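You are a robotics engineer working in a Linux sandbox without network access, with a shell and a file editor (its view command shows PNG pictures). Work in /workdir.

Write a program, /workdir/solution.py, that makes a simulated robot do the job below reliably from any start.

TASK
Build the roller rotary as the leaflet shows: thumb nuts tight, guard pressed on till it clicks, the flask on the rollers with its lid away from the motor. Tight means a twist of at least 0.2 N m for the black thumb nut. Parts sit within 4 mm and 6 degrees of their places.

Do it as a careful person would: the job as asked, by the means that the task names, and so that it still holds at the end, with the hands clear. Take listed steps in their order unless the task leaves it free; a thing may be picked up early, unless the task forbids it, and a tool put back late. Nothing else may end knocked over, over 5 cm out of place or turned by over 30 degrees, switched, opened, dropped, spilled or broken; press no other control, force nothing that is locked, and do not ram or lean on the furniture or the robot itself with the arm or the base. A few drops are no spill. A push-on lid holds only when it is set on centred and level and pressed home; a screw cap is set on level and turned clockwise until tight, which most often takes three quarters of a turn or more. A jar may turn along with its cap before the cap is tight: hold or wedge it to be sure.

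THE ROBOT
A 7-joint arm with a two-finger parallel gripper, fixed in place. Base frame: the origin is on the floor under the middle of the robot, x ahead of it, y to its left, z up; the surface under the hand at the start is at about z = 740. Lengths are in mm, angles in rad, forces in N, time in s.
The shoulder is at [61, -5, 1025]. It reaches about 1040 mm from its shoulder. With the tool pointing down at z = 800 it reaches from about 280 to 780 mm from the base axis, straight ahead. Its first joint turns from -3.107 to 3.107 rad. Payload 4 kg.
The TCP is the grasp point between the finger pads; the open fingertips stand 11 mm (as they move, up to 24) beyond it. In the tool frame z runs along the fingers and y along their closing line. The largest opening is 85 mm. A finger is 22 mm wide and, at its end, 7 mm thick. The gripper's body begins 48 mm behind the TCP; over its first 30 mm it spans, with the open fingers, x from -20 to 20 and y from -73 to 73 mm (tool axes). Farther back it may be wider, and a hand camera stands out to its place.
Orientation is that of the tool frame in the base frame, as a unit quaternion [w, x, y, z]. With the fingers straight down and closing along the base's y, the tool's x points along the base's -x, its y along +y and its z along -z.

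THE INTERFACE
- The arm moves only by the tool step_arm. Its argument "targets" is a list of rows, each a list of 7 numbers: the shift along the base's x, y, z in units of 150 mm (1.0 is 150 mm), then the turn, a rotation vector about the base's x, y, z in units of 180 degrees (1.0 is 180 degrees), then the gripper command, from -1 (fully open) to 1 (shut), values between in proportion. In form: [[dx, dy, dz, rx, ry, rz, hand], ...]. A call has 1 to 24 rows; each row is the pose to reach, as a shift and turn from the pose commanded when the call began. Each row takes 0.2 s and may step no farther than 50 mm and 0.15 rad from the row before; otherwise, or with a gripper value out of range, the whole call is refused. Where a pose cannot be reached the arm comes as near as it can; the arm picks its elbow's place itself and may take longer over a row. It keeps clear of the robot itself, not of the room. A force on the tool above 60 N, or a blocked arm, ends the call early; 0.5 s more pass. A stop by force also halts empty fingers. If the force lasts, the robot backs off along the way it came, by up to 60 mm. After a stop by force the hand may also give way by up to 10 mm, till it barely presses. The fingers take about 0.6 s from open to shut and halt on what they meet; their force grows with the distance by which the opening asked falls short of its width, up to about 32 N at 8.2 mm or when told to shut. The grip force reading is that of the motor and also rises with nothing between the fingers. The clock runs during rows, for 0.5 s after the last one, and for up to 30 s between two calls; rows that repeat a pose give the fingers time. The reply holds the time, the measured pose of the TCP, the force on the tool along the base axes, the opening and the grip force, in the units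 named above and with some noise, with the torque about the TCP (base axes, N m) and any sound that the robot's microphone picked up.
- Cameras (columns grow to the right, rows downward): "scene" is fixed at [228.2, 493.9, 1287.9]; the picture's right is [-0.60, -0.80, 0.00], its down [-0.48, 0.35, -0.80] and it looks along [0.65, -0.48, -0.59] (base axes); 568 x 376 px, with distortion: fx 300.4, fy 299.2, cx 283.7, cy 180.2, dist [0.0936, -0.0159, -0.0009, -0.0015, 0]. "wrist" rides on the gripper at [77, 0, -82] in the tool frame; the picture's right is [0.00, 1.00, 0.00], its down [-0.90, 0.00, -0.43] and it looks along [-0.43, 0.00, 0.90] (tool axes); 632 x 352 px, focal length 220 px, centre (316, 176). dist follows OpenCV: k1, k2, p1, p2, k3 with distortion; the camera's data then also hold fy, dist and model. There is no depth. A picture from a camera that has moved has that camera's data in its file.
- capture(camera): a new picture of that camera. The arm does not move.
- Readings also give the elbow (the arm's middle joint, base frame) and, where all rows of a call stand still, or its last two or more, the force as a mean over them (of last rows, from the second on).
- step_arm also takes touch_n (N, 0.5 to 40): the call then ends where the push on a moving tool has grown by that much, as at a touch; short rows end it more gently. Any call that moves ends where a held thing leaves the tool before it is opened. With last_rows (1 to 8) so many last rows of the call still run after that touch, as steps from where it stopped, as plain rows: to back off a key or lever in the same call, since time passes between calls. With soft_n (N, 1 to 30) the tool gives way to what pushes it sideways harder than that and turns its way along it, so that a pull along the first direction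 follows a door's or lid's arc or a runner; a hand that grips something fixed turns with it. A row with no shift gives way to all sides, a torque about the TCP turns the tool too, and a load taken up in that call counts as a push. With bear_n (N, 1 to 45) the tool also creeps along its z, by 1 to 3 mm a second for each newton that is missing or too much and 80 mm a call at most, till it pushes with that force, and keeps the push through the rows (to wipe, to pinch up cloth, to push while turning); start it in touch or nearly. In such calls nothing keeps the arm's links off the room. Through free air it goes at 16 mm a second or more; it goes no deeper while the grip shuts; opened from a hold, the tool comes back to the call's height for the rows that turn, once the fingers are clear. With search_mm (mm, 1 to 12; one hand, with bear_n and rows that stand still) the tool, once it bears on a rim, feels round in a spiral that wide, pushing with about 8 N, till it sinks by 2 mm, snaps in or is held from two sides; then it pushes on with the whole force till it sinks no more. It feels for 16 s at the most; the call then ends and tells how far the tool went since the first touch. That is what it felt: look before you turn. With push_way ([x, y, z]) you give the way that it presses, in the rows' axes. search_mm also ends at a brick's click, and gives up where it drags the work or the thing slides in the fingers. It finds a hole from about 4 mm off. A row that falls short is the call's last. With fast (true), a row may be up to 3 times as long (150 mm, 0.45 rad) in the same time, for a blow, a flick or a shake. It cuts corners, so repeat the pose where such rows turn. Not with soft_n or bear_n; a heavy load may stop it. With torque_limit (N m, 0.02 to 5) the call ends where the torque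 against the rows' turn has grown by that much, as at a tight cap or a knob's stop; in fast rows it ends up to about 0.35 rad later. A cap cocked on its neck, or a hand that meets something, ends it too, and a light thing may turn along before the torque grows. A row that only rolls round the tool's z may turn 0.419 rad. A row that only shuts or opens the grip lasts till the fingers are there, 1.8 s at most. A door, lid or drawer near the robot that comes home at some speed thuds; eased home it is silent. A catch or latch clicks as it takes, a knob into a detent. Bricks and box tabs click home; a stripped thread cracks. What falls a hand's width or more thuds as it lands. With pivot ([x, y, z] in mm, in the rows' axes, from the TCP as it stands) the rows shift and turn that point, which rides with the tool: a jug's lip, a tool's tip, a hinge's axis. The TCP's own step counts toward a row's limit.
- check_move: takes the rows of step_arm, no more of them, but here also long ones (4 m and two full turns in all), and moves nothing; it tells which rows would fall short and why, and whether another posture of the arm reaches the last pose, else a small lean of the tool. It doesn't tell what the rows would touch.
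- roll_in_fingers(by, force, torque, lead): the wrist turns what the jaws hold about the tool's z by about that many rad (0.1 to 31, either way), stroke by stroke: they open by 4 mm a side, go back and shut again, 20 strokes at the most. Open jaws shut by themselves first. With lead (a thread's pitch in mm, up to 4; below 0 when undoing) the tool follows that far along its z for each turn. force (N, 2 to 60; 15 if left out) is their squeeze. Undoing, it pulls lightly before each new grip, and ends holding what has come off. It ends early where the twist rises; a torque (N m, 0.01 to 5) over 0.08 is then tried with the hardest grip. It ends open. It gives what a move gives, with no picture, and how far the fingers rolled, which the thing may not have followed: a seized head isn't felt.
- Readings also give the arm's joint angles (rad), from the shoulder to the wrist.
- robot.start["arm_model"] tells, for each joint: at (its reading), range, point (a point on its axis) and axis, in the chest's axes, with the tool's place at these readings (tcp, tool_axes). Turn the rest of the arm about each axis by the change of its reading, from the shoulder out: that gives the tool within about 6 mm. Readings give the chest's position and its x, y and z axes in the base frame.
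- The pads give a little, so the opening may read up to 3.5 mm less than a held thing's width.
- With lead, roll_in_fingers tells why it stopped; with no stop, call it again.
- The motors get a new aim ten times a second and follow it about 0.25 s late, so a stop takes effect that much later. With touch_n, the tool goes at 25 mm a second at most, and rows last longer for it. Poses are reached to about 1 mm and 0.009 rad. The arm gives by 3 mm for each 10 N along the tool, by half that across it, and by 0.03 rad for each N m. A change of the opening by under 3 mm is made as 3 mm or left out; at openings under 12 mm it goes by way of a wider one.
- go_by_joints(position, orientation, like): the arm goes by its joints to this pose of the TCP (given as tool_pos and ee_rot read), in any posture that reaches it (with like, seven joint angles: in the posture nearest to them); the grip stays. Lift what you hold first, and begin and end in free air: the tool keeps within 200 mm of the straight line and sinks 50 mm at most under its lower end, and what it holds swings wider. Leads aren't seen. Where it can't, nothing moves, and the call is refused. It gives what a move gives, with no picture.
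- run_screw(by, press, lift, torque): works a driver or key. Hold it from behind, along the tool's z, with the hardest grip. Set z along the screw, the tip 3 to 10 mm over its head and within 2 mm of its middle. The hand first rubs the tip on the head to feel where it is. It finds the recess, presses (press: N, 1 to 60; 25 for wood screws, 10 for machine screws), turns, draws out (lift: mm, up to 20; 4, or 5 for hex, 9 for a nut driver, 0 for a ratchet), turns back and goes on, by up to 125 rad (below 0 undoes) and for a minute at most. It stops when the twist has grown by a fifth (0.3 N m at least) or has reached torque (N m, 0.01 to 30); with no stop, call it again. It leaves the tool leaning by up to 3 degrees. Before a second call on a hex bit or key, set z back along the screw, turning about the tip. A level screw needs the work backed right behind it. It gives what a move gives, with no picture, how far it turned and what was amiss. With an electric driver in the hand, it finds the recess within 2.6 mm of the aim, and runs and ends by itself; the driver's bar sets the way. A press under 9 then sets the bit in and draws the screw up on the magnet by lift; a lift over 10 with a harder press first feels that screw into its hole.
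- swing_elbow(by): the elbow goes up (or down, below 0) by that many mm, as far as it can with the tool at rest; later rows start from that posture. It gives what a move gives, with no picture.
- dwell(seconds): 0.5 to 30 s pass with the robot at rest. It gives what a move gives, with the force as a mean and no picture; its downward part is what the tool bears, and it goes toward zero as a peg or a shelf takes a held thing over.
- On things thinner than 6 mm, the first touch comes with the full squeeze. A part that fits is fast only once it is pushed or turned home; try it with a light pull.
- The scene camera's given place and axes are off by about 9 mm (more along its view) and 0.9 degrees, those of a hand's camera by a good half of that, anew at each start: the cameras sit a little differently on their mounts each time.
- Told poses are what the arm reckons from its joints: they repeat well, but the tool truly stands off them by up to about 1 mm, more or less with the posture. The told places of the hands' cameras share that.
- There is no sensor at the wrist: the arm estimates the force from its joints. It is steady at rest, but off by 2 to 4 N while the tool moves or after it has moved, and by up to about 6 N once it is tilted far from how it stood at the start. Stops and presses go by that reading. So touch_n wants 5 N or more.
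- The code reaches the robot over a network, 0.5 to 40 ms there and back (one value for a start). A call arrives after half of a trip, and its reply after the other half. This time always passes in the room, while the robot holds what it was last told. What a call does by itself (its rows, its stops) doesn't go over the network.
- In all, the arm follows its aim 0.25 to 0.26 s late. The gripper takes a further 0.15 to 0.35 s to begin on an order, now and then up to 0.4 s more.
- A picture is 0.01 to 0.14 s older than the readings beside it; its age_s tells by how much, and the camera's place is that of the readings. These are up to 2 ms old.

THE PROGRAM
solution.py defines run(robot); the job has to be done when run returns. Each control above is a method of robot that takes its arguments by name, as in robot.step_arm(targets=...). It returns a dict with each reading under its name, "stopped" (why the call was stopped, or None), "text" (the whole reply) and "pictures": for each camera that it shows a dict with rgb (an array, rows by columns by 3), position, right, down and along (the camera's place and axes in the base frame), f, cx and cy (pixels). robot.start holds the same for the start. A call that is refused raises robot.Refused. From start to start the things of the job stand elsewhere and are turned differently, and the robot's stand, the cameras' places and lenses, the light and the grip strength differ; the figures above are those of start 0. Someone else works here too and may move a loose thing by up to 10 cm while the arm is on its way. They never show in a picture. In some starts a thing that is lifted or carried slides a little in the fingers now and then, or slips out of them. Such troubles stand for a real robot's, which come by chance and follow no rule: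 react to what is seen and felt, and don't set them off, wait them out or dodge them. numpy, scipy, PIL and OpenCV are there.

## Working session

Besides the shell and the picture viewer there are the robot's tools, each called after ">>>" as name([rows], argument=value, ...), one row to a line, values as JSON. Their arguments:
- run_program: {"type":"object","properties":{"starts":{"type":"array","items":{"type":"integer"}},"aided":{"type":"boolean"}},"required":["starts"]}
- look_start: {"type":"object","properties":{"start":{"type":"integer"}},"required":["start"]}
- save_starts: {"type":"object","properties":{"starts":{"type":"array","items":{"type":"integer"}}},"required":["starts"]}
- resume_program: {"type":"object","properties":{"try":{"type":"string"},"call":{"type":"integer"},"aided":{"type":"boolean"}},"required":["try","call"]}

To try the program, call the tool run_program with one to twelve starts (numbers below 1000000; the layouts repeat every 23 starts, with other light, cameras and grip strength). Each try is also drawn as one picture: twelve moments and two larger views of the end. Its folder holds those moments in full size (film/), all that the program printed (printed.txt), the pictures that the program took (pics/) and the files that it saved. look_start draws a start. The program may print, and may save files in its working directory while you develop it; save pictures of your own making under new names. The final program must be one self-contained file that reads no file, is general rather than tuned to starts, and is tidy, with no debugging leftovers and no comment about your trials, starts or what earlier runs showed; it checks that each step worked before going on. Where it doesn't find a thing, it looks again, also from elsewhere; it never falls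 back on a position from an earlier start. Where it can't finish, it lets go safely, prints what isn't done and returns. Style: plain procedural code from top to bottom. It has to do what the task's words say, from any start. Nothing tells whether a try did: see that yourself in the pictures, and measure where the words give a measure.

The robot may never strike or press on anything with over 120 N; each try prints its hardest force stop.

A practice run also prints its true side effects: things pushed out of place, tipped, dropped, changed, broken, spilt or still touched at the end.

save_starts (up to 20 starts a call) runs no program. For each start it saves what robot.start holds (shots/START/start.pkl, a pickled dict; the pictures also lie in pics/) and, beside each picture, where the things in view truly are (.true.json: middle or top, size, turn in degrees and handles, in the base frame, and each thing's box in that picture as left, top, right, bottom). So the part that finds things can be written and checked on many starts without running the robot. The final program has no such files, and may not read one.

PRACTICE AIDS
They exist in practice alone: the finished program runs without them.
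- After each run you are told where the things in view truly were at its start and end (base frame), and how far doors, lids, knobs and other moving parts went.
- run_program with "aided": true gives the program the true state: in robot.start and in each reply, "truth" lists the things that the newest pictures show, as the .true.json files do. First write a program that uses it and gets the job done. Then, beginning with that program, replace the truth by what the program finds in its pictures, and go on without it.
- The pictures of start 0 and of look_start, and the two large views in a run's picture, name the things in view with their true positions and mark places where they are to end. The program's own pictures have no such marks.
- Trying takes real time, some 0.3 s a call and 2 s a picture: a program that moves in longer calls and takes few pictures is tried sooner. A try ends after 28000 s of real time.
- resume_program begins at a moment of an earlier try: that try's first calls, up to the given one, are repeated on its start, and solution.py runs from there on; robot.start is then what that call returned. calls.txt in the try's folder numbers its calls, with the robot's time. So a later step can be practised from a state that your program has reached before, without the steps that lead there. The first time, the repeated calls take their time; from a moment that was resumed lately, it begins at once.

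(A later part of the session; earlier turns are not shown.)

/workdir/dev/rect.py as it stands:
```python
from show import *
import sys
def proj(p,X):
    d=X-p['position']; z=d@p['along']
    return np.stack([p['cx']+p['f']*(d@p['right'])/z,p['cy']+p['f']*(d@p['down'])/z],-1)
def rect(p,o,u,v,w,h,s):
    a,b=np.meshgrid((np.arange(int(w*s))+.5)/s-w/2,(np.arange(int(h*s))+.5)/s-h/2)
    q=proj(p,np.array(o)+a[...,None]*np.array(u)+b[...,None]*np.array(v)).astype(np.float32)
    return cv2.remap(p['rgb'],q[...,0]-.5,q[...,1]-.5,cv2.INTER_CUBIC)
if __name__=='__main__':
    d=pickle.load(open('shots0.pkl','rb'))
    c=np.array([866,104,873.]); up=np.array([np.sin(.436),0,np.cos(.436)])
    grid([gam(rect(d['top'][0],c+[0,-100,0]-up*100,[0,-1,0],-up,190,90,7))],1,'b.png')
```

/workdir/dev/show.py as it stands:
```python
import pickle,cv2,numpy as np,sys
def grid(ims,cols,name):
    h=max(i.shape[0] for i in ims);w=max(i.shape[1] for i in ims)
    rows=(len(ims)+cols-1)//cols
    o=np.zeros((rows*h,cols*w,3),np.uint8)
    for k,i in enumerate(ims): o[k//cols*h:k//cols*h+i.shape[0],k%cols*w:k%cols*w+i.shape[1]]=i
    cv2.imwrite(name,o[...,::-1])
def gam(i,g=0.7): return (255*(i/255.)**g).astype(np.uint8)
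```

View /workdir/dev/a.png

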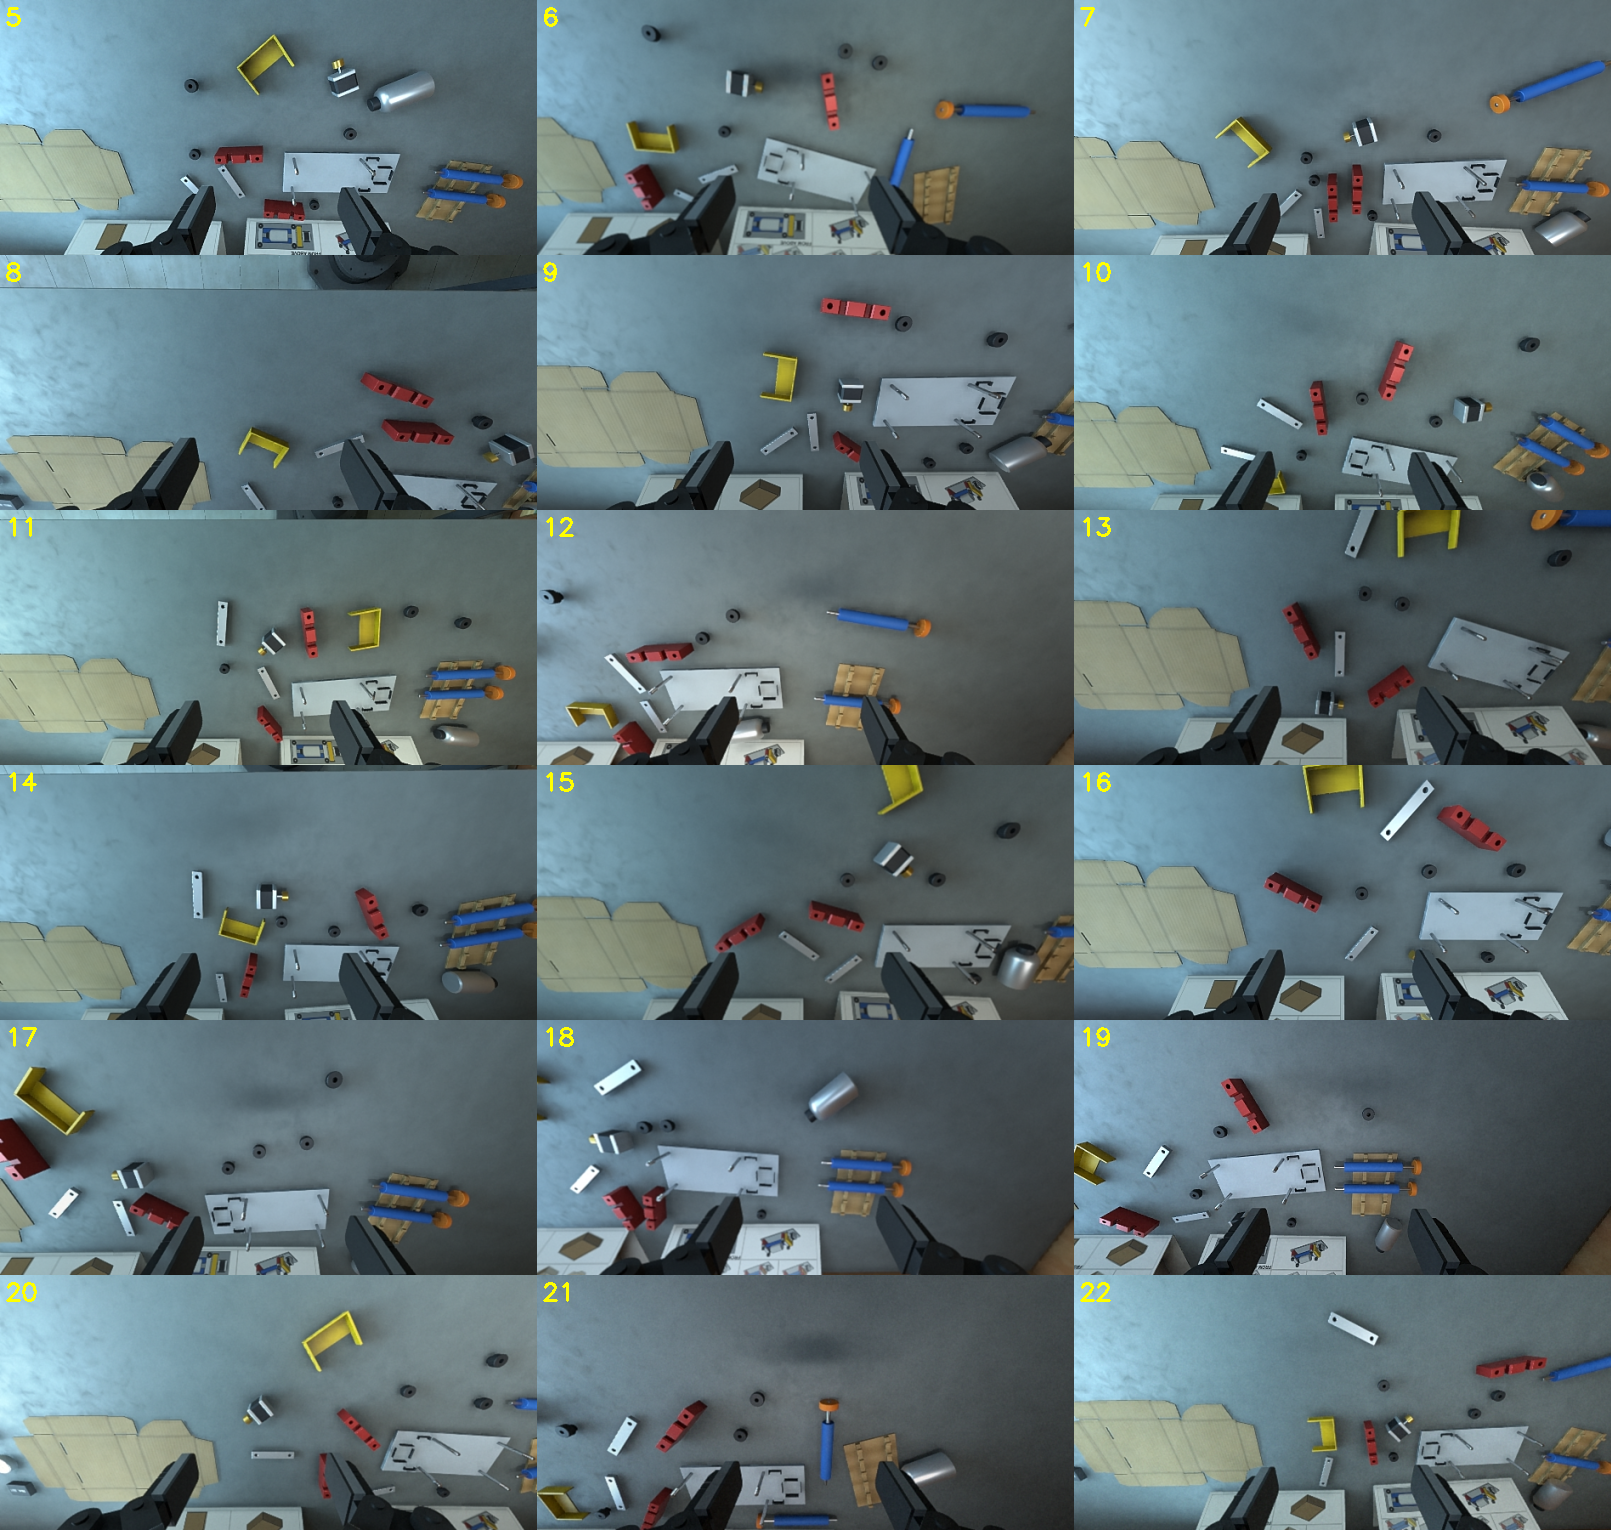

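View /workdir/dev/b.png

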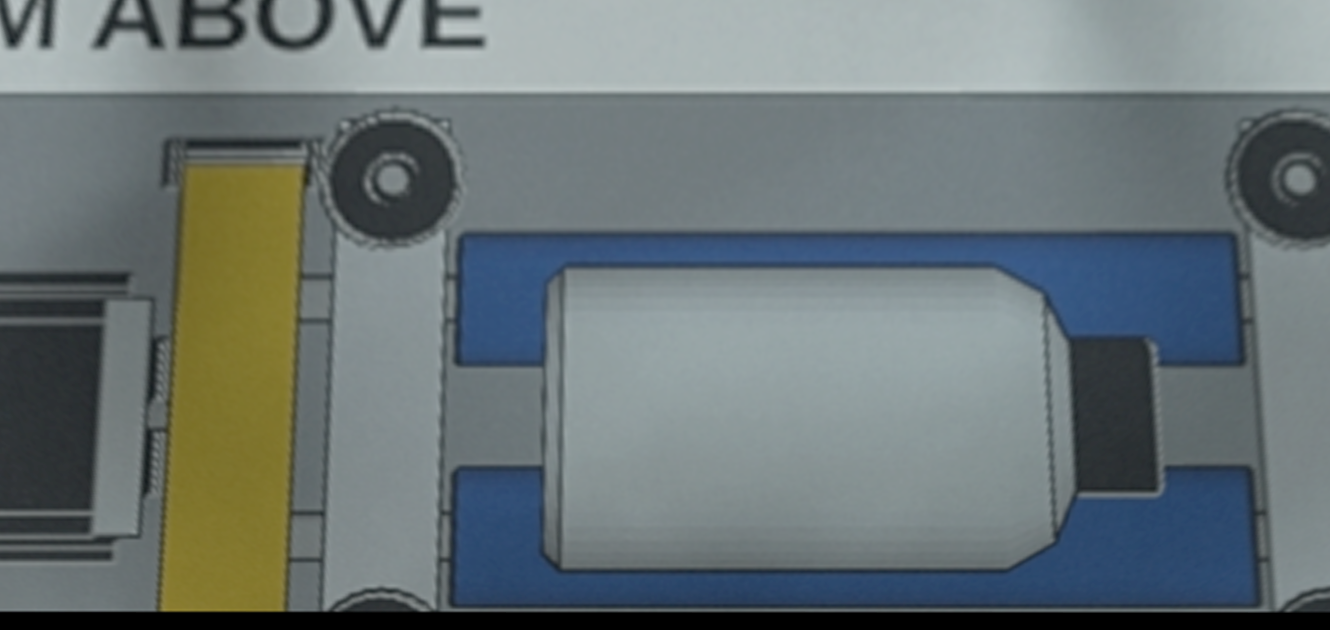

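```bash
cd /workdir/dev; python3 - <<'E'
import pickle,numpy as np
from scipy.spatial.transform import Rotation as Rot
for s in range(0,23,2):
    d=pickle.load(open(f'../shots/{s}/start.pkl','rb')); p=d['pictures']['wrist']
    A=np.array(d['arm_model']['tool_axes']).T
    print(s,(A.T@(p['position']-d['tool_pos'])).round(2),(A.T@p['right']).round(4),(A.T@p['along']).round(4), d['ee_rot'],np.round(d['arm_model']['tcp']+np.array(d['chest position'])-d['tool_pos'],1))
d=pickle.load(open('shots0.pkl','rb'))
for k,(p,r) in d.items():
    q=r['ee_rot'];A=Rot.from_quat([*q[1:],q[0]]).as_matrix()
    print(k,(A.T@(p['position']-r['tool_pos'])).round(2),(A.T@p['right']).round(4),(A.T@p['along']).round(4),p['age_s'],r['joint angles'],r['force'])
E
python3 - <<'E'
import sys; sys.path.insert(0,'/workdir/dev')
from rect import *
d=pickle.load(open('/workdir/dev/shots0.pkl','rb'))
grid([gam(d[k][0]['rgb'],.55) for k in ['nut0']]+[gam(cv2.imread('/workdir/runs/004_start0/pics/003_wrist.png')[...,::-1],.55)],2,'/workdir/dev/a.png')
E
```

```text
0 [ 76.98   0.75 -81.02] [-5.e-04  1.e+00 -5.e-04] [-4.299e-01  3.000e-04  9.028e-01] [0.0, 0.0, 1.0, 0.0] [0.2 0.1 0. ]
2 [ 76.91   0.71 -80.98] [7.e-04 1.e+00 5.e-04] [-4.298e-01 -1.000e-04  9.029e-01] [0.001, 0.001, 1.0, 0.001] [-0.2 -0.2  0. ]
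4 [ 77.     0.74 -80.81] [ 2.e-04  1.e+00 -0.e+00] [-4.300e-01  1.000e-04  9.029e-01] [-0.001, 0.001, 1.0, 0.001] [ 0.  -0.1  0. ]
6 [ 77.11   0.86 -80.99] [3.0e-04 1.0e+00 1.5e-03] [-0.4303 -0.0012  0.9028] [0.0, 0.0, 1.0, 0.0] [-0.4  0.1  0.1]
8 [ 76.79   0.68 -80.81] [1.e-03 1.e+00 7.e-04] [-4.307e-01 -3.000e-04  9.025e-01] [0.0, -0.001, 1.0, -0.001] [-0.1 -0.2  0.1]
10 [ 77.12   0.56 -81.18] [1.6e-03 1.0e+00 1.0e-04] [-4.311e-01  8.000e-04  9.023e-01] [0.0, 0.0, 1.0, 0.0] [-0.1 -0.2  0.3]
12 [ 76.41   0.72 -79.78] [1.e-03 1.e+00 2.e-04] [-4.302e-01  1.000e-04  9.027e-01] [0.001, 0.0, 1.0, 0.0] [ 0.2  0.2 -0.1]
14 [ 76.89   0.73 -81.  ] [7.0e-04 1.0e+00 1.1e-03] [-4.304e-01 -8.000e-04  9.026e-01] [0.001, 0.0, 1.0, 0.0] [-0.3 -0.3 -0.2]
16 [ 76.79   0.59 -80.91] [-0.e+00  1.e+00 -6.e-04] [-4.312e-01  6.000e-04  9.022e-01] [0.0, 0.0, 1.0, 0.0] [ 0.1 -0.3  0.2]
18 [ 77.01   0.98 -81.1 ] [-9.e-04  1.e+00 -4.e-04] [-4.294e-01 -1.000e-04  9.030e-01] [-0.001, 0.0, 1.0, 0.0] [0.2 0.2 0.2]
20 [ 76.83   0.69 -80.87] [ 4.0e-04  1.0e+00 -1.6e-03] [-0.4292  0.0016  0.9032] [0.0, 0.0, 1.0, 0.001] [ 0.  -0.2  0. ]
22 [ 76.98   0.58 -81.12] [-7.e-04  1.e+00  3.e-04] [-4.287e-01 -7.000e-04  9.034e-01] [0.0, 0.001, 1.0, 0.0] [0.  0.1 0.1]
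p2 [ 77.25   0.78 -81.12] [ 1.e-04  1.e+00 -3.e-04] [-4.304e-01  4.000e-04  9.026e-01] 0.029 [0.396, 0.824, 0.23, 1.344, -0.927, -0.182, -2.477] [-0.5, 0.8, 0.8]
p3 [ 77.07   0.48 -80.97] [ 1.0e-04  1.0e+00 -1.6e-03] [-0.4305  0.0015  0.9026] 0.052 [0.038, 0.791, -0.106, 1.412, -0.607, -0.243, -2.525] [-0.7, 0.0, 1.2]
p4 [ 76.81   0.75 -80.65] [-0.0011  1.      0.0014] [-0.4299 -0.0017  0.9029] 0.031 [-0.271, 0.815, -0.337, 1.414, -0.358, -0.211, -2.555] [-0.1, 1.2, 1.8]
p8 [ 76.99   0.38 -80.79] [-2.0e-04  1.0e+00 -1.2e-03] [-0.4304  0.001   0.9026] 0.034 [-0.367, 0.916, -0.463, 1.606, -0.201, -0.473, -2.604] [-0.4, 0.5, 0.6]
p7 [ 76.85   0.48 -80.74] [-3.0e-04  1.0e+00 -1.2e-03] [-4.308e-01  9.000e-04  9.024e-01] 0.024 [-0.11, 0.894, -0.358, 1.602, -0.445, -0.545, -2.548] [0.5, 1.4, 0.8]
p6 [ 77.08   0.48 -80.75] [-0.      1.     -0.0014] [-0.4301  0.0012  0.9028] 0.037 [0.133, 0.908, -0.269, 1.527, -0.709, -0.574, -2.445] [-1.5, -0.3, 1.0]
fin [ 77.21   0.95 -80.8 ] [-0.001   1.      0.0013] [-0.4303 -0.0016  0.9026] 0.027 [0.218, 1.037, -0.311, 1.581, -0.668, -0.784, -2.532] [-0.7, -1.0, 1.3]
top [ 76.94   0.4  -80.92] [-1.0e-04  1.0e+00  1.6e-03] [-0.4296 -0.0015  0.9031] 0.023 [-0.255, 1.011, -0.414, 1.738, -0.182, -0.728, -2.677] [-0.2, 0.1, -0.5]
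base0 [ 77.42   0.9  -80.99] [-1.4e-03  1.0e+00  4.0e-04] [-0.4317 -0.001   0.9021] 0.035 [-0.138, 0.937, -0.796, 1.147, -2.503, -1.3, -0.606] [0.8, 0.5, 0.1]
base1 [ 77.16   0.52 -80.75] [-1.0e-04  1.0e+00 -1.4e-03] [-0.4299  0.0011  0.9028] 0.053 [0.033, 1.038, -0.759, 1.019, -2.477, -1.307, -0.689] [-0.8, 0.3, -0.1]
base2 [ 77.26   1.   -80.75] [-1.1e-03  1.0e+00  1.0e-04] [-4.311e-01 -6.000e-04  9.023e-01] 0.044 [-0.311, 0.963, -0.794, 1.227, -2.466, -1.215, -0.489] [-0.7, -0.8, -0.4]
base3 [ 76.81   0.63 -80.89] [-0.0014  1.     -0.0012] [-4.302e-01  5.000e-04  9.027e-01] 0.042 [0.007, 1.114, -1.054, 1.084, -2.225, -1.386, 0.667] [-0.2, -0.5, 0.4]
base4 [ 76.8    0.63 -80.8 ] [-0.0011  1.      0.0011] [-0.4306 -0.0016  0.9025] 0.021 [-0.209, 1.025, -1.101, 1.21, -2.258, -1.393, 0.768] [-0.5, -0.3, -0.2]
rest0 [ 77.     0.77 -81.  ] [0.    1.    0.001] [-4.312e-01 -9.000e-04  9.023e-01] 0.046 [0.539, 1.37, -0.972, 0.047, -2.176, -1.74, 0.991] [0.0, -1.2, -0.4]
rest1 [ 76.92   0.93 -80.97] [-2.e-03  1.e+00 -7.e-04] [-4.310e-01 -2.000e-04  9.024e-01] 0.038 [0.532, 1.382, -1.251, 0.075, -1.899, -1.723, 0.681] [1.0, 2.3, 0.3]
blk0 [ 76.92   0.68 -80.86] [-1.e-04  1.e+00  3.e-04] [-4.306e-01 -3.000e-04  9.025e-01] 0.043 [-0.415, 0.855, -1.19, 1.855, -2.234, -1.093, -1.131] [-2.0, 1.4, -1.6]
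blk1 [ 77.09   0.77 -80.91] [-1.1e-03  1.0e+00 -1.0e-04] [-4.313e-01 -4.000e-04  9.021e-01] 0.051 [-0.367, 1.105, -1.415, 1.915, -1.981, -1.285, 0.119] [-0.4, -0.1, 0.4]
nut0 [ 76.99   0.63 -81.01] [-0.0012  1.     -0.0019] [-0.4314  0.0012  0.9021] 0.031 [-0.684, 1.169, -1.389, 2.058, -1.866, -1.234, 0.283] [-0.6, 0.5, 1.5]
bar0 [ 76.59   1.07 -80.92] [-7.000e-04  9.999e-01  9.000e-04] [-0.4298 -0.0012  0.903 ] 0.022 [-0.955, 1.152, -1.274, 1.698, -1.977, -1.244, -0.017] [-0.4, 0.5, 0.1]
grd0 [ 76.85   0.74 -80.87] [-1.e-04  1.e+00  4.e-04] [-4.306e-01 -4.000e-04  9.025e-01] 0.037 [-0.635, 1.246, -1.1, 0.953, -2.115, -1.398, -0.438] [1.4, 1.7, 0.4]
grd1 [ 76.81   0.45 -80.99] [4.0000e-04 1.0001e+00 6.0000e-04] [-4.296e-01 -3.000e-04  9.031e-01] 0.035 [-0.721, 1.108, -0.892, 1.155, -2.307, -1.229, -1.955] [0.0, 0.9, -1.1]
mot0 [ 76.87   0.52 -80.96] [-1.4e-03  1.0e+00  5.0e-04] [-0.43   -0.0011  0.9028] 0.031 [-0.871, 1.196, -0.915, 0.871, -2.297, -1.368, -1.438] [0.3, 1.0, 0.2]
mot1 [ 77.13   0.53 -80.99] [-1.e-03  1.e+00 -4.e-04] [-0.4312 -0.      0.9022] 0.03 [-0.782, 1.281, -1.091, 0.749, -2.119, -1.482, 0.063] [0.2, 1.2, -0.5]
```

View /workdir/dev/a.png

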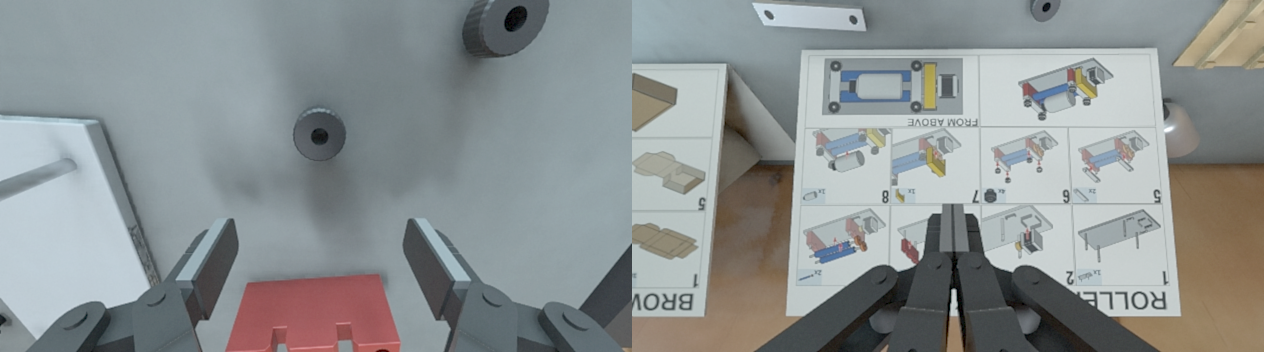

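View /workdir/runs/005_start0/film.png

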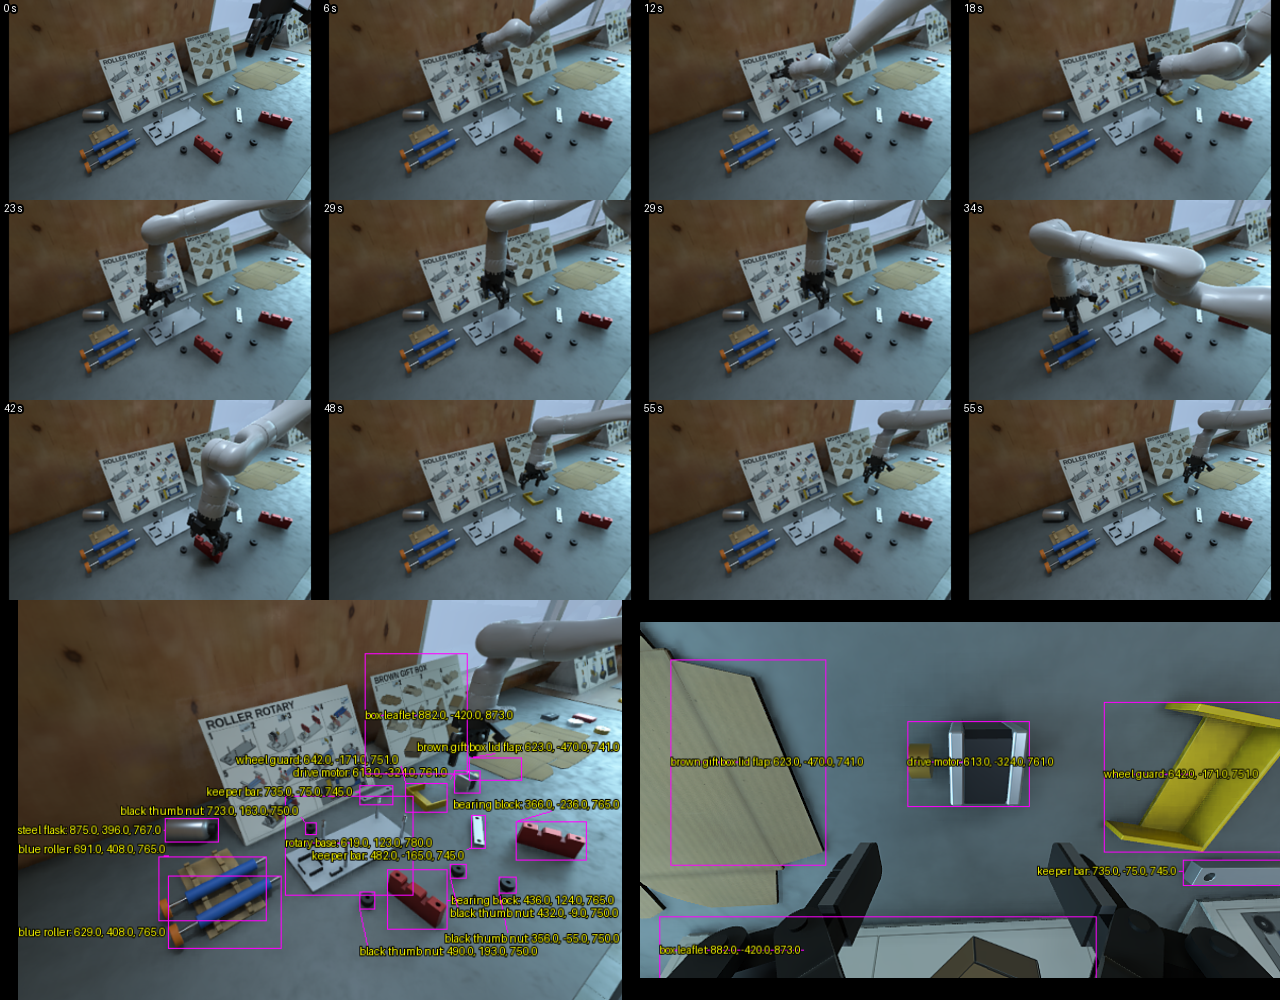

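```bash
mkdir -p /workdir/src; cd /workdir/src; cat > a_geom.py <<'E'
import itertools
from types import SimpleNamespace

import cv2
import numpy as np
from scipy.spatial.transform import Rotation

X, Y, Z = np.eye(3)
DEG = np.pi / 180


class Trouble(Exception):
    """A step did not work out; the message tells what was seen or felt."""


# ---------------------------------------------------------------- poses (4 x 4, mm)

def pose(xyz=(0, 0, 0), turn=(0, 0, 0)):
    """A pose from a place and a rotation vector or matrix."""
    out = np.eye(4)
    turn = np.asarray(turn, float)
    out[:3, :3] = turn if turn.ndim == 2 else cv2.Rodrigues(turn)[0]
    out[:3, 3] = xyz
    return out


def inverse(frame):
    return pose(-frame[:3, :3].T @ frame[:3, 3], frame[:3, :3].T)


def apply(frame, points):
    return np.asarray(points, float) @ frame[:3, :3].T + frame[:3, 3]


def shifted(frame, by):
    return pose(by) @ frame


def unit(vectors):
    return vectors / np.maximum(np.linalg.norm(vectors, axis=-1, keepdims=True), 1e-9)


def turn_between(start, end):
    return Rotation.from_matrix(end[:3, :3] @ start[:3, :3].T).as_rotvec()


def distance(a, b):
    return float(np.linalg.norm(a[:3, 3] - b[:3, 3]))


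def heading(frame):
    return float(np.arctan2(frame[1, 0], frame[0, 0]))


def wrap(angle):
    return (angle + np.pi) % (2 * np.pi) - np.pi


# ---------------------------------------------------------------- shapes made of convex solids

def loft(ring_a, ring_b, colour):
    """The convex solid between two rings of corners: its faces, and the edges between them."""
    a, b = np.array(ring_a, float), np.array(ring_b, float)
    n = len(a)
    middle = (a.mean(0) + b.mean(0)) / 2
    faces = [np.array([a[i], a[(i + 1) % n], b[(i + 1) % n], b[i]]) for i in range(n)] + [a, b]
    normals = unit(np.array([np.cross(f[1] - f[0], f[2] - f[1]) for f in faces]))
    normals *= np.sign([m @ (f[0] - middle) for m, f in zip(normals, faces)])[:, None]
    planes = np.c_[normals, [-m @ f[0] for m, f in zip(normals, faces)]]
    edges = []
    for i in range(n):
        edges += [(a[i], b[i], i - 1 if i else n - 1, i), (a[i], a[(i + 1) % n], i, n), (b[i], b[(i + 1) % n], i, n + 1)]
    return SimpleNamespace(planes=planes, faces=faces, edges=edges, colour=colour, corners=np.vstack([a, b]))


def prism(axis, outline, low, high, colour):
    """An outline in the two other axes, drawn out along one axis."""
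    return loft(np.insert(np.array(outline, float), axis, low, 1), np.insert(np.array(outline, float), axis, high, 1), colour)


def box(xs, ys, zs, colour):
    return prism(2, [(xs[0], ys[0]), (xs[1], ys[0]), (xs[1], ys[1]), (xs[0], ys[1])], *zs, colour)


def rod(axis, span, radii, colour, at=(0, 0), sides=24):
    """A cylinder or cut cone along one axis."""
    angles = np.arange(sides) * 2 * np.pi / sides
    circle = np.c_[np.cos(angles), np.sin(angles)] * (2 / (1 + np.cos(np.pi / sides)))
    rings = [np.insert(circle * r + at, axis, s, 1) for s, r in zip(span, np.broadcast_to(radii, 2))]
    return loft(*rings, colour)


def depth_in(solid, points):
    """How far points lie inside a solid; below 0 outside."""
    return -(points @ solid.planes[:, :3].T + solid.planes[:, 3]).max(1)


def shape(solids, holes=(), pitch=3.0):
    """Sample a body's edges and skin. A hole is (axis, place along it, centre, radius, side it opens to)."""
    edges, skin, colours = [], [], []
    for solid in solids:
        rows, patches = [], []
        for a, b, i, j in solid.edges:
            count = max(1, round(np.linalg.norm(b - a) / pitch))
            rest = np.r_[unit(b - a), solid.planes[i, :3], solid.planes[j, :3]]
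            rows += [np.r_[a + (b - a) * (k + 0.5) / count, rest] for k in range(count)]
        for face, plane in zip(solid.faces, solid.planes):
            if len(face) == 4:
                u, v = [(np.arange(n) + 0.5) / n for n in
                        (max(1, round(np.linalg.norm(face[k] - face[0]) / (1.5 * pitch))) for k in (1, 3))]
                u, v = [g.reshape(-1, 1) for g in np.meshgrid(u, v)]
                points = (face[0] * (1 - u) + face[1] * u) * (1 - v) + (face[3] * (1 - u) + face[2] * u) * v
            else:
                points = np.vstack([face.mean(0) + (face[::2] - face.mean(0)) * k for k in (0.45, 0.8)])
            patches.append(np.c_[points, np.tile(plane[:3], (len(points), 1))])
        rows, patches = np.array(rows), np.vstack(patches)
        for other in solids:
            if other is not solid:
                seam = -0.05 if other.colour == solid.colour else 0.05
                rows = rows[depth_in(other, rows[:, :3]) < seam]
                patches = patches[depth_in(other, patches[:, :3]) < -0.05]
        edges.append(rows)
        skin.append(patches)
        colours += [solid.colour] * len(patches)
    skin, colours = np.vstack(skin), np.array(colours)
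    for axis, level, centre, radius, side in holes:
        angles = np.arange(16) * np.pi / 8
        circle = np.c_[np.cos(angles), np.sin(angles)]
        normal = np.tile(np.eye(3)[axis] * side, (16, 1))
        edges.append(np.c_[np.insert(circle * radius + centre, axis, level, 1),
                           np.insert(circle[:, ::-1] * (-1, 1), axis, 0, 1), normal, normal * 0.5])
        keep = np.linalg.norm(skin[:, :3] - np.insert(np.array(centre, float), axis, level), axis=1) > radius + 1
        skin, colours = skin[keep], colours[keep]
    edges = np.vstack(edges)
    corners = np.vstack([s.corners for s in solids])
    return SimpleNamespace(
        solids=solids, corners=corners, radius=np.linalg.norm(corners, axis=1).max(),
        planes=np.vstack([s.planes for s in solids]), firsts=np.cumsum([0] + [len(s.planes) for s in solids[:-1]]),
        points=edges[:, :3], tangents=edges[:, 3:6], left=edges[:, 6:9], right=edges[:, 9:],
        crease=(edges[:, 6:9] * edges[:, 9:]).sum(1) < 0.8,
        skin=skin[:, :3], skin_normals=skin[:, 3:], colours=colours,
        cloud=np.vstack([corners, edges[::2, :3], skin[::2, :3]]))


def hidden(points, eye, body, grow=-0.25):
    """Which points the body hides from the eye, all in the body's axes."""
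    if not len(points):
        return np.zeros(0, bool)
    a = points @ body.planes[:, :3].T + body.planes[:, 3] - grow
    b = body.planes[:, :3] @ eye + body.planes[:, 3] - grow
    cross = a / np.where(np.abs(a - b) < 1e-9, 1e-9, a - b)
    enter = np.maximum.reduceat(np.where(a > 0, np.where(b > 0, 2, cross), 0), body.firsts, axis=1)
    leave = np.minimum.reduceat(np.where((a <= 0) & (b > 0), cross, 1), body.firsts, axis=1)
    return (enter < leave).any(1)


def inside(points, body, margin=0.0):
    """Which points, in the body's axes, lie in the body or within the margin of it."""
    if not len(points):
        return np.zeros(0, bool)
    gaps = np.maximum.reduceat(points @ body.planes[:, :3].T + body.planes[:, 3], body.firsts, axis=1)
    return gaps.min(1) < margin
E
cd ../dev; cat > kin.py <<'E'
import sys,pickle; sys.path.insert(0,'../src')
from a_geom import *
np.set_printoptions(suppress=True,precision=3,linewidth=160)
for s in (0,2,5):
    m=pickle.load(open(f'../shots/{s}/start.pkl','rb'))['arm_model']
    T=np.eye(4)
    for at,p,a in zip(m['at'],m['point'],m['axis']):
        print(apply(T,p),T[:3,:3]@a)
        T=T@pose(p)@pose(turn=-at*unit(np.array(a)))@pose(-np.array(p))
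    print(T@pose(m['tcp'],np.array(m['tool_axes']).T))
E
python3 kin.py
```

```text
[  60.     0.  -128.4] [0. 0. 1.]
[60.045 -5.36   0.   ] [-0.  1.  0.]
[ 59.958 -11.759 210.348] [-0.  0. -1.]
[ 59.993  -5.394 420.745] [-0.  1. -0.]
[ 59.95    1.013 629.186] [ 0.  0. -1.]
[ 59.965   1.177 735.114] [-0.  1.  0.]
[ 59.905   1.324 902.614] [ 0. -0. -1.]
[[  -1.       0.      -0.      59.853]
 [  -0.      -1.       0.       1.282]
 [  -0.       0.       1.    1044.614]
 [   0.       0.       0.       1.   ]]
[  60.     0.  -128.4] [0. 0. 1.]
[60.054 -5.36   0.   ] [-0.  1.  0.]
[ 59.965 -11.775 210.427] [ 0.  0. -1.]
[ 59.975  -5.304 420.813] [-0.  1. -0.]
[ 60.022   1.022 629.204] [-0. -0. -1.]
[ 59.983   1.18  735.07 ] [ 0.  1. -0.]
[ 59.985   1.342 902.471] [-0.  0. -1.]
[[  -1.       0.       0.      60.051]
 [  -0.      -1.      -0.       1.251]
 [   0.      -0.       1.    1044.572]
 [   0.       0.       0.       1.   ]]
[  60.     0.  -128.4] [0. 0. 1.]
[60.013 -5.415  0.   ] [0. 1. 0.]
[ 60.01  -11.739 210.35 ] [ 0.  0. -1.]
[ 59.959  -5.353 420.71 ] [0. 1. 0.]
[ 59.932   0.97  629.217] [-0.  0. -1.]
[ 59.893   1.14  735.078] [0. 1. 0.]
[ 59.871   1.385 902.578] [-0.  0. -1.]
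[[  -1.       0.       0.      59.808]
 [  -0.      -1.      -0.       1.382]
 [   0.      -0.       1.    1044.578]
 [   0.       0.       0.       1.   ]]
```

```bash
cd /workdir/src; cat > c_vision.py <<'E'
# ---------------------------------------------------------------- fitting shapes to pictures

def project(view, points):
    """Pixels of points that are given in the camera's axes."""
    return points[..., :2] / np.maximum(points[..., 2:], 1.0) * view.f + view.centre


def sample(image, pixels):
    flat = pixels.reshape(-1, pixels.shape[-2], 2).astype(np.float32)
    values = cv2.remap(image, flat, None, cv2.INTER_LINEAR, borderMode=cv2.BORDER_REPLICATE)
    return values.reshape(pixels.shape[:-1] + image.shape[2:])


def in_sight(view, points, body, placed, others):
    """Which of a body's points show in the picture. Others are (body, pose in the camera's axes)."""
    seen = apply(placed, points)
    pixels = project(view, seen)
    good = (seen[:, 2] > 30) & (pixels > 3).all(1) & (pixels < view.size - 4).all(1)
    good[good] = view.clear[tuple(np.rint(pixels[good]).astype(int).T[::-1])]
    good[good] = ~hidden(points[good], inverse(placed)[:3, 3], body)
    way = unit(placed[:3, 3])
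    for other, where in others:
        along = np.clip(where[:3, 3] @ way, 0, np.linalg.norm(placed[:3, 3]))
        if np.linalg.norm(where[:3, 3] - along * way) < other.radius + body.radius:
            back = inverse(where)
            good[good] = ~hidden(apply(back, seen[good]), back[:3, 3], other)
    return good


def outline(view, body, placed, others=()):
    """The body's visible edges: their points in its axes, their pixels and their normals in the picture."""
    to_eye = unit(inverse(placed)[:3, 3] - body.points)
    left, right = (to_eye * body.left).sum(1), (to_eye * body.right).sum(1)
    index = np.flatnonzero((left * right < 0) | (body.crease & (np.minimum(left, right) > 0.12)))
    index = index[in_sight(view, body.points[index], body, placed, others)]
    pixels = project(view, apply(placed, body.points[index]))
    run = project(view, apply(placed, body.points[index] + body.tangents[index])) - pixels
    long = np.linalg.norm(run, axis=1) > 0.3 * view.f / np.linalg.norm(placed[:3, 3])
    return body.points[index][long], pixels[long], unit(run[long])[:, ::-1] * (1, -1)


def find_edges(view, pixels, normals, reach):
    """For each pixel, how far off the likeliest edge lies along its normal, and that edge's contrast."""
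    if not len(pixels):
        return np.zeros(0), np.zeros(0)
    steps = np.arange(-reach - 1.5, reach + 1.6, 0.5)
    line = pixels[:, None] + steps[:, None] * normals[:, None]
    aside = normals[:, None, ::-1] * (1, -1)
    profile = sum(sample(view.image, line + k * aside) for k in (-1, 0, 1)) / 3
    change = np.linalg.norm(profile[:, 4:] - profile[:, :-4], axis=2)
    contrast = change / (np.linalg.norm(profile[:, 4:] + profile[:, :-4], axis=2) / 2 + 25)
    before, at, after, steps = change[:, :-2], change[:, 1:-1], change[:, 2:], steps[3:-3]
    contrast = contrast[:, 1:-1] * ((at >= before) & (at > after))
    best = (np.sqrt(contrast) * np.exp(-0.5 * (steps / reach) ** 2)).argmax(1)
    before, at, after, contrast = (a[np.arange(len(best)), best] for a in (before, at, after, contrast))
    return steps[best] + np.clip(0.25 * (after - before) / np.maximum(2 * at - before - after, 1e-6), -0.5, 0.5), contrast


def fit(sights, spread, reaches):
    """Find the numbers x for which the edges of sights(x) lie on those in the pictures.

    sights(x) lists (view, body, its pose in the camera's axes, others); spread is how far each number may stray.
    Returns x and the share of the edges that was met.
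    """
    spread = np.array(spread, float)
    x, met = np.zeros(len(spread)), 0.0
    for reach in reaches:
        marks = []
        for view, body, placed, others in sights(x * spread):
            points, pixels, normals = outline(view, body, placed, others)
            offset, contrast = find_edges(view, pixels, normals, reach)
            marks.append((points, normals, (pixels * normals).sum(1) + offset, np.clip((contrast - 0.03) / 0.12, 0, 1)))
        trust = np.concatenate([m[3] for m in marks])
        if len(trust) < 8:
            return x * spread, 0.0

        def misses(trial):
            return np.concatenate([(project(view, apply(placed, points)) * normals).sum(1) - goal for
                                   (view, _, placed, _), (points, normals, goal, _) in zip(sights(trial * spread), marks)])

        miss = misses(x)
        slope = np.array([misses(x + step) - miss for step in 1e-3 * np.eye(len(x))]).T / 1e-3
        step = np.zeros(len(x))
        for scale in (0.6 * reach, 0.3 * reach, 0.2 * reach, 0.2 * reach):
            weight = trust / (1 + ((miss + slope @ step) / scale) ** 2) / max(1.0, reach / 2) ** 2
            step = -np.linalg.solve(slope.T * weight @ slope + np.eye(len(x)), slope.T * weight @ miss + x)
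        x += step
        met = float(np.mean((np.abs(miss + slope @ step) < 0.9) * np.minimum(3 * trust, 1)))
    return x * spread, met
E
cd ../dev; cat > meas.py <<'E'
import sys,pickle
exec(open('/workdir/src/a_geom.py').read()); exec(open('/workdir/src/c_vision.py').read())
from show import grid,gam
np.set_printoptions(suppress=True,precision=3,linewidth=160)
MOUNT=pose((77,0.7,-81),np.array([[0,1,0],[-0.9027,0,-0.4302],[-0.4302,0,0.9027]]).T)
def mkview(p):
    R=np.array([p['right'],p['down'],p['along']]).T; R=Rotation.from_matrix(R).as_matrix()
    h,w=p['rgb'].shape[:2]
    clear=np.ones((h,w),bool); 
    cv=np.zeros((h,w),np.uint8); cv2.fillPoly(cv,[np.array([(0,320),(80,290),(150,275),(210,210),(245,210),(245,260),(200,352),(0,352)]),np.array([(632,320),(552,290),(482,275),(425,210),(395,210),(395,260),(440,352),(632,352)])],1); clear=cv==0
    return SimpleNamespace(told=pose(p['position'],R),f=p['f'],centre=np.array([p['cx']-.5,p['cy']-.5]),size=np.array([w,h]),clear=clear,rgb=p['rgb'],image=cv2.GaussianBlur(p['rgb'].astype(np.float32),(0,0),0.6))
def rectv(v,cam,frame,w,h,s,g=.7):
    a,b=np.meshgrid((np.arange(int(w*s))+.5)/s-w/2,(np.arange(int(h*s))+.5)/s-h/2)
    q=project(v,apply(inverse(cam)@frame,np.stack([a,-b,0*a],-1))).astype(np.float32)
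    im=gam(cv2.remap(v.rgb,q,None,cv2.INTER_CUBIC),g)
    for k in range(-int(w/20)*10,int(w/2)+1,10):
        x=int((k+w/2)*s); cv2.line(im,(x,0),(x,10),(255,255,0)); cv2.putText(im,str(k),(x-8,22),0,.35,(255,255,0))
    for k in range(-int(h/20)*10,int(h/2)+1,10):
        y=int((h/2-k)*s); cv2.line(im,(0,y),(10,y),(255,255,0)); cv2.putText(im,str(k),(12,y+4),0,.35,(255,255,0))
    return im
def overlay(v,items,s=3,crop=True,g=.7):
    im=cv2.resize(gam(v.rgb,g),None,fx=s,fy=s,interpolation=cv2.INTER_CUBIC); allp=[]
    for body,placed,others in items:
        _,px,_=outline(v,body,placed,others); allp.append(px)
        for p in px: cv2.circle(im,tuple(np.rint(((p+.5)*s-.5)*16).astype(int)),12,(0,255,0),-1,cv2.LINE_AA,4)
    allp=np.vstack(allp)
    if crop and len(allp):
        lo=np.maximum(allp.min(0)-12,0)*s; hi=(allp.max(0)+12)*s
        im=im[int(lo[1]):int(hi[1]),int(lo[0]):int(hi[0])]
    return im
E
cat > m1.py <<'E'
from meas import *
d=pickle.load(open('shots0.pkl','rb'))
V={k:mkview(p) for k,(p,r) in d.items()}
plate=shape([box((-140,140),(-59,59),(0,8),'w')])
bar=shape([box((-54,54),(-10,10),(0,10),'w')])
blk=shape([box((-54,54),(-10,10),(0,50),'w')])
obj=[(plate,pose((619,123,740),Z*-93*DEG),['base0','base1','base2','base3','base4','blk0','blk1','nut0']),(bar,pose((482,-165,740),Z*124*DEG),['bar0','grd0','grd1','nut0']),(blk,pose((436,124,740),Z*-175*DEG),['blk0','blk1','base4','base2'])]
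def P(x,i): return shifted(obj[i][1]@pose(turn=Z*x[8+3*i]),(x[6+3*i],x[7+3*i],x[15]))
def sights(x):
    D=pose(x[:3],x[3:6])
    return [(V[k],b,inverse(V[k].told@D)@P(x,i),()) for i,(b,T,ks) in enumerate(obj) for k in ks]
x,met=fit(sights,[6]*3+[.012]*3+[1,1,.01]*3+[.01],[10,8,6,4,3,2,2,2])
print(x,met)
for v,b,pl,o in sights(x):
    pts,px,n=outline(v,b,pl); off,c=find_edges(v,px,n,2); ok=c>.08
    if ok.sum()>3: print(len(px),ok.sum(),np.median(abs(off[ok])))
pickle.dump((x,[P(x,i) for i in range(3)]),open('cal0.pkl','wb'))
D=pose(x[:3],x[3:6]); B=P(x,0)
ims=[rectv(V['base3'],V['base3'].told@D,B@pose((-100,0,z)),120,130,6) for z in (8,16)]+[rectv(V['base1'],V['base1'].told@D,B@pose((-100,0,z)),120,130,6) for z in (8,16)]
grid(ims,2,'a.png')
E
python3 m1.py
```

```text
[-3.179  0.156  7.26  -0.001 -0.    -0.     0.251 -0.261 -0.006 -0.651  0.385  0.004  1.16  -0.549 -0.004  0.   ] 0.7941153526620413
264 259 0.09803643822669983
264 256 0.1748237907886505
257 248 0.10922164842486382
130 124 0.1545492336153984
199 191 0.11978879570960999
201 188 0.16537079215049744
181 161 0.22137406468391418
113 113 0.36756448447704315
128 111 0.3530382513999939
117 26 1.7926869466900826
86 71 0.6205448061227798
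156 129 0.4314563125371933
180 149 0.4942385540343821
```

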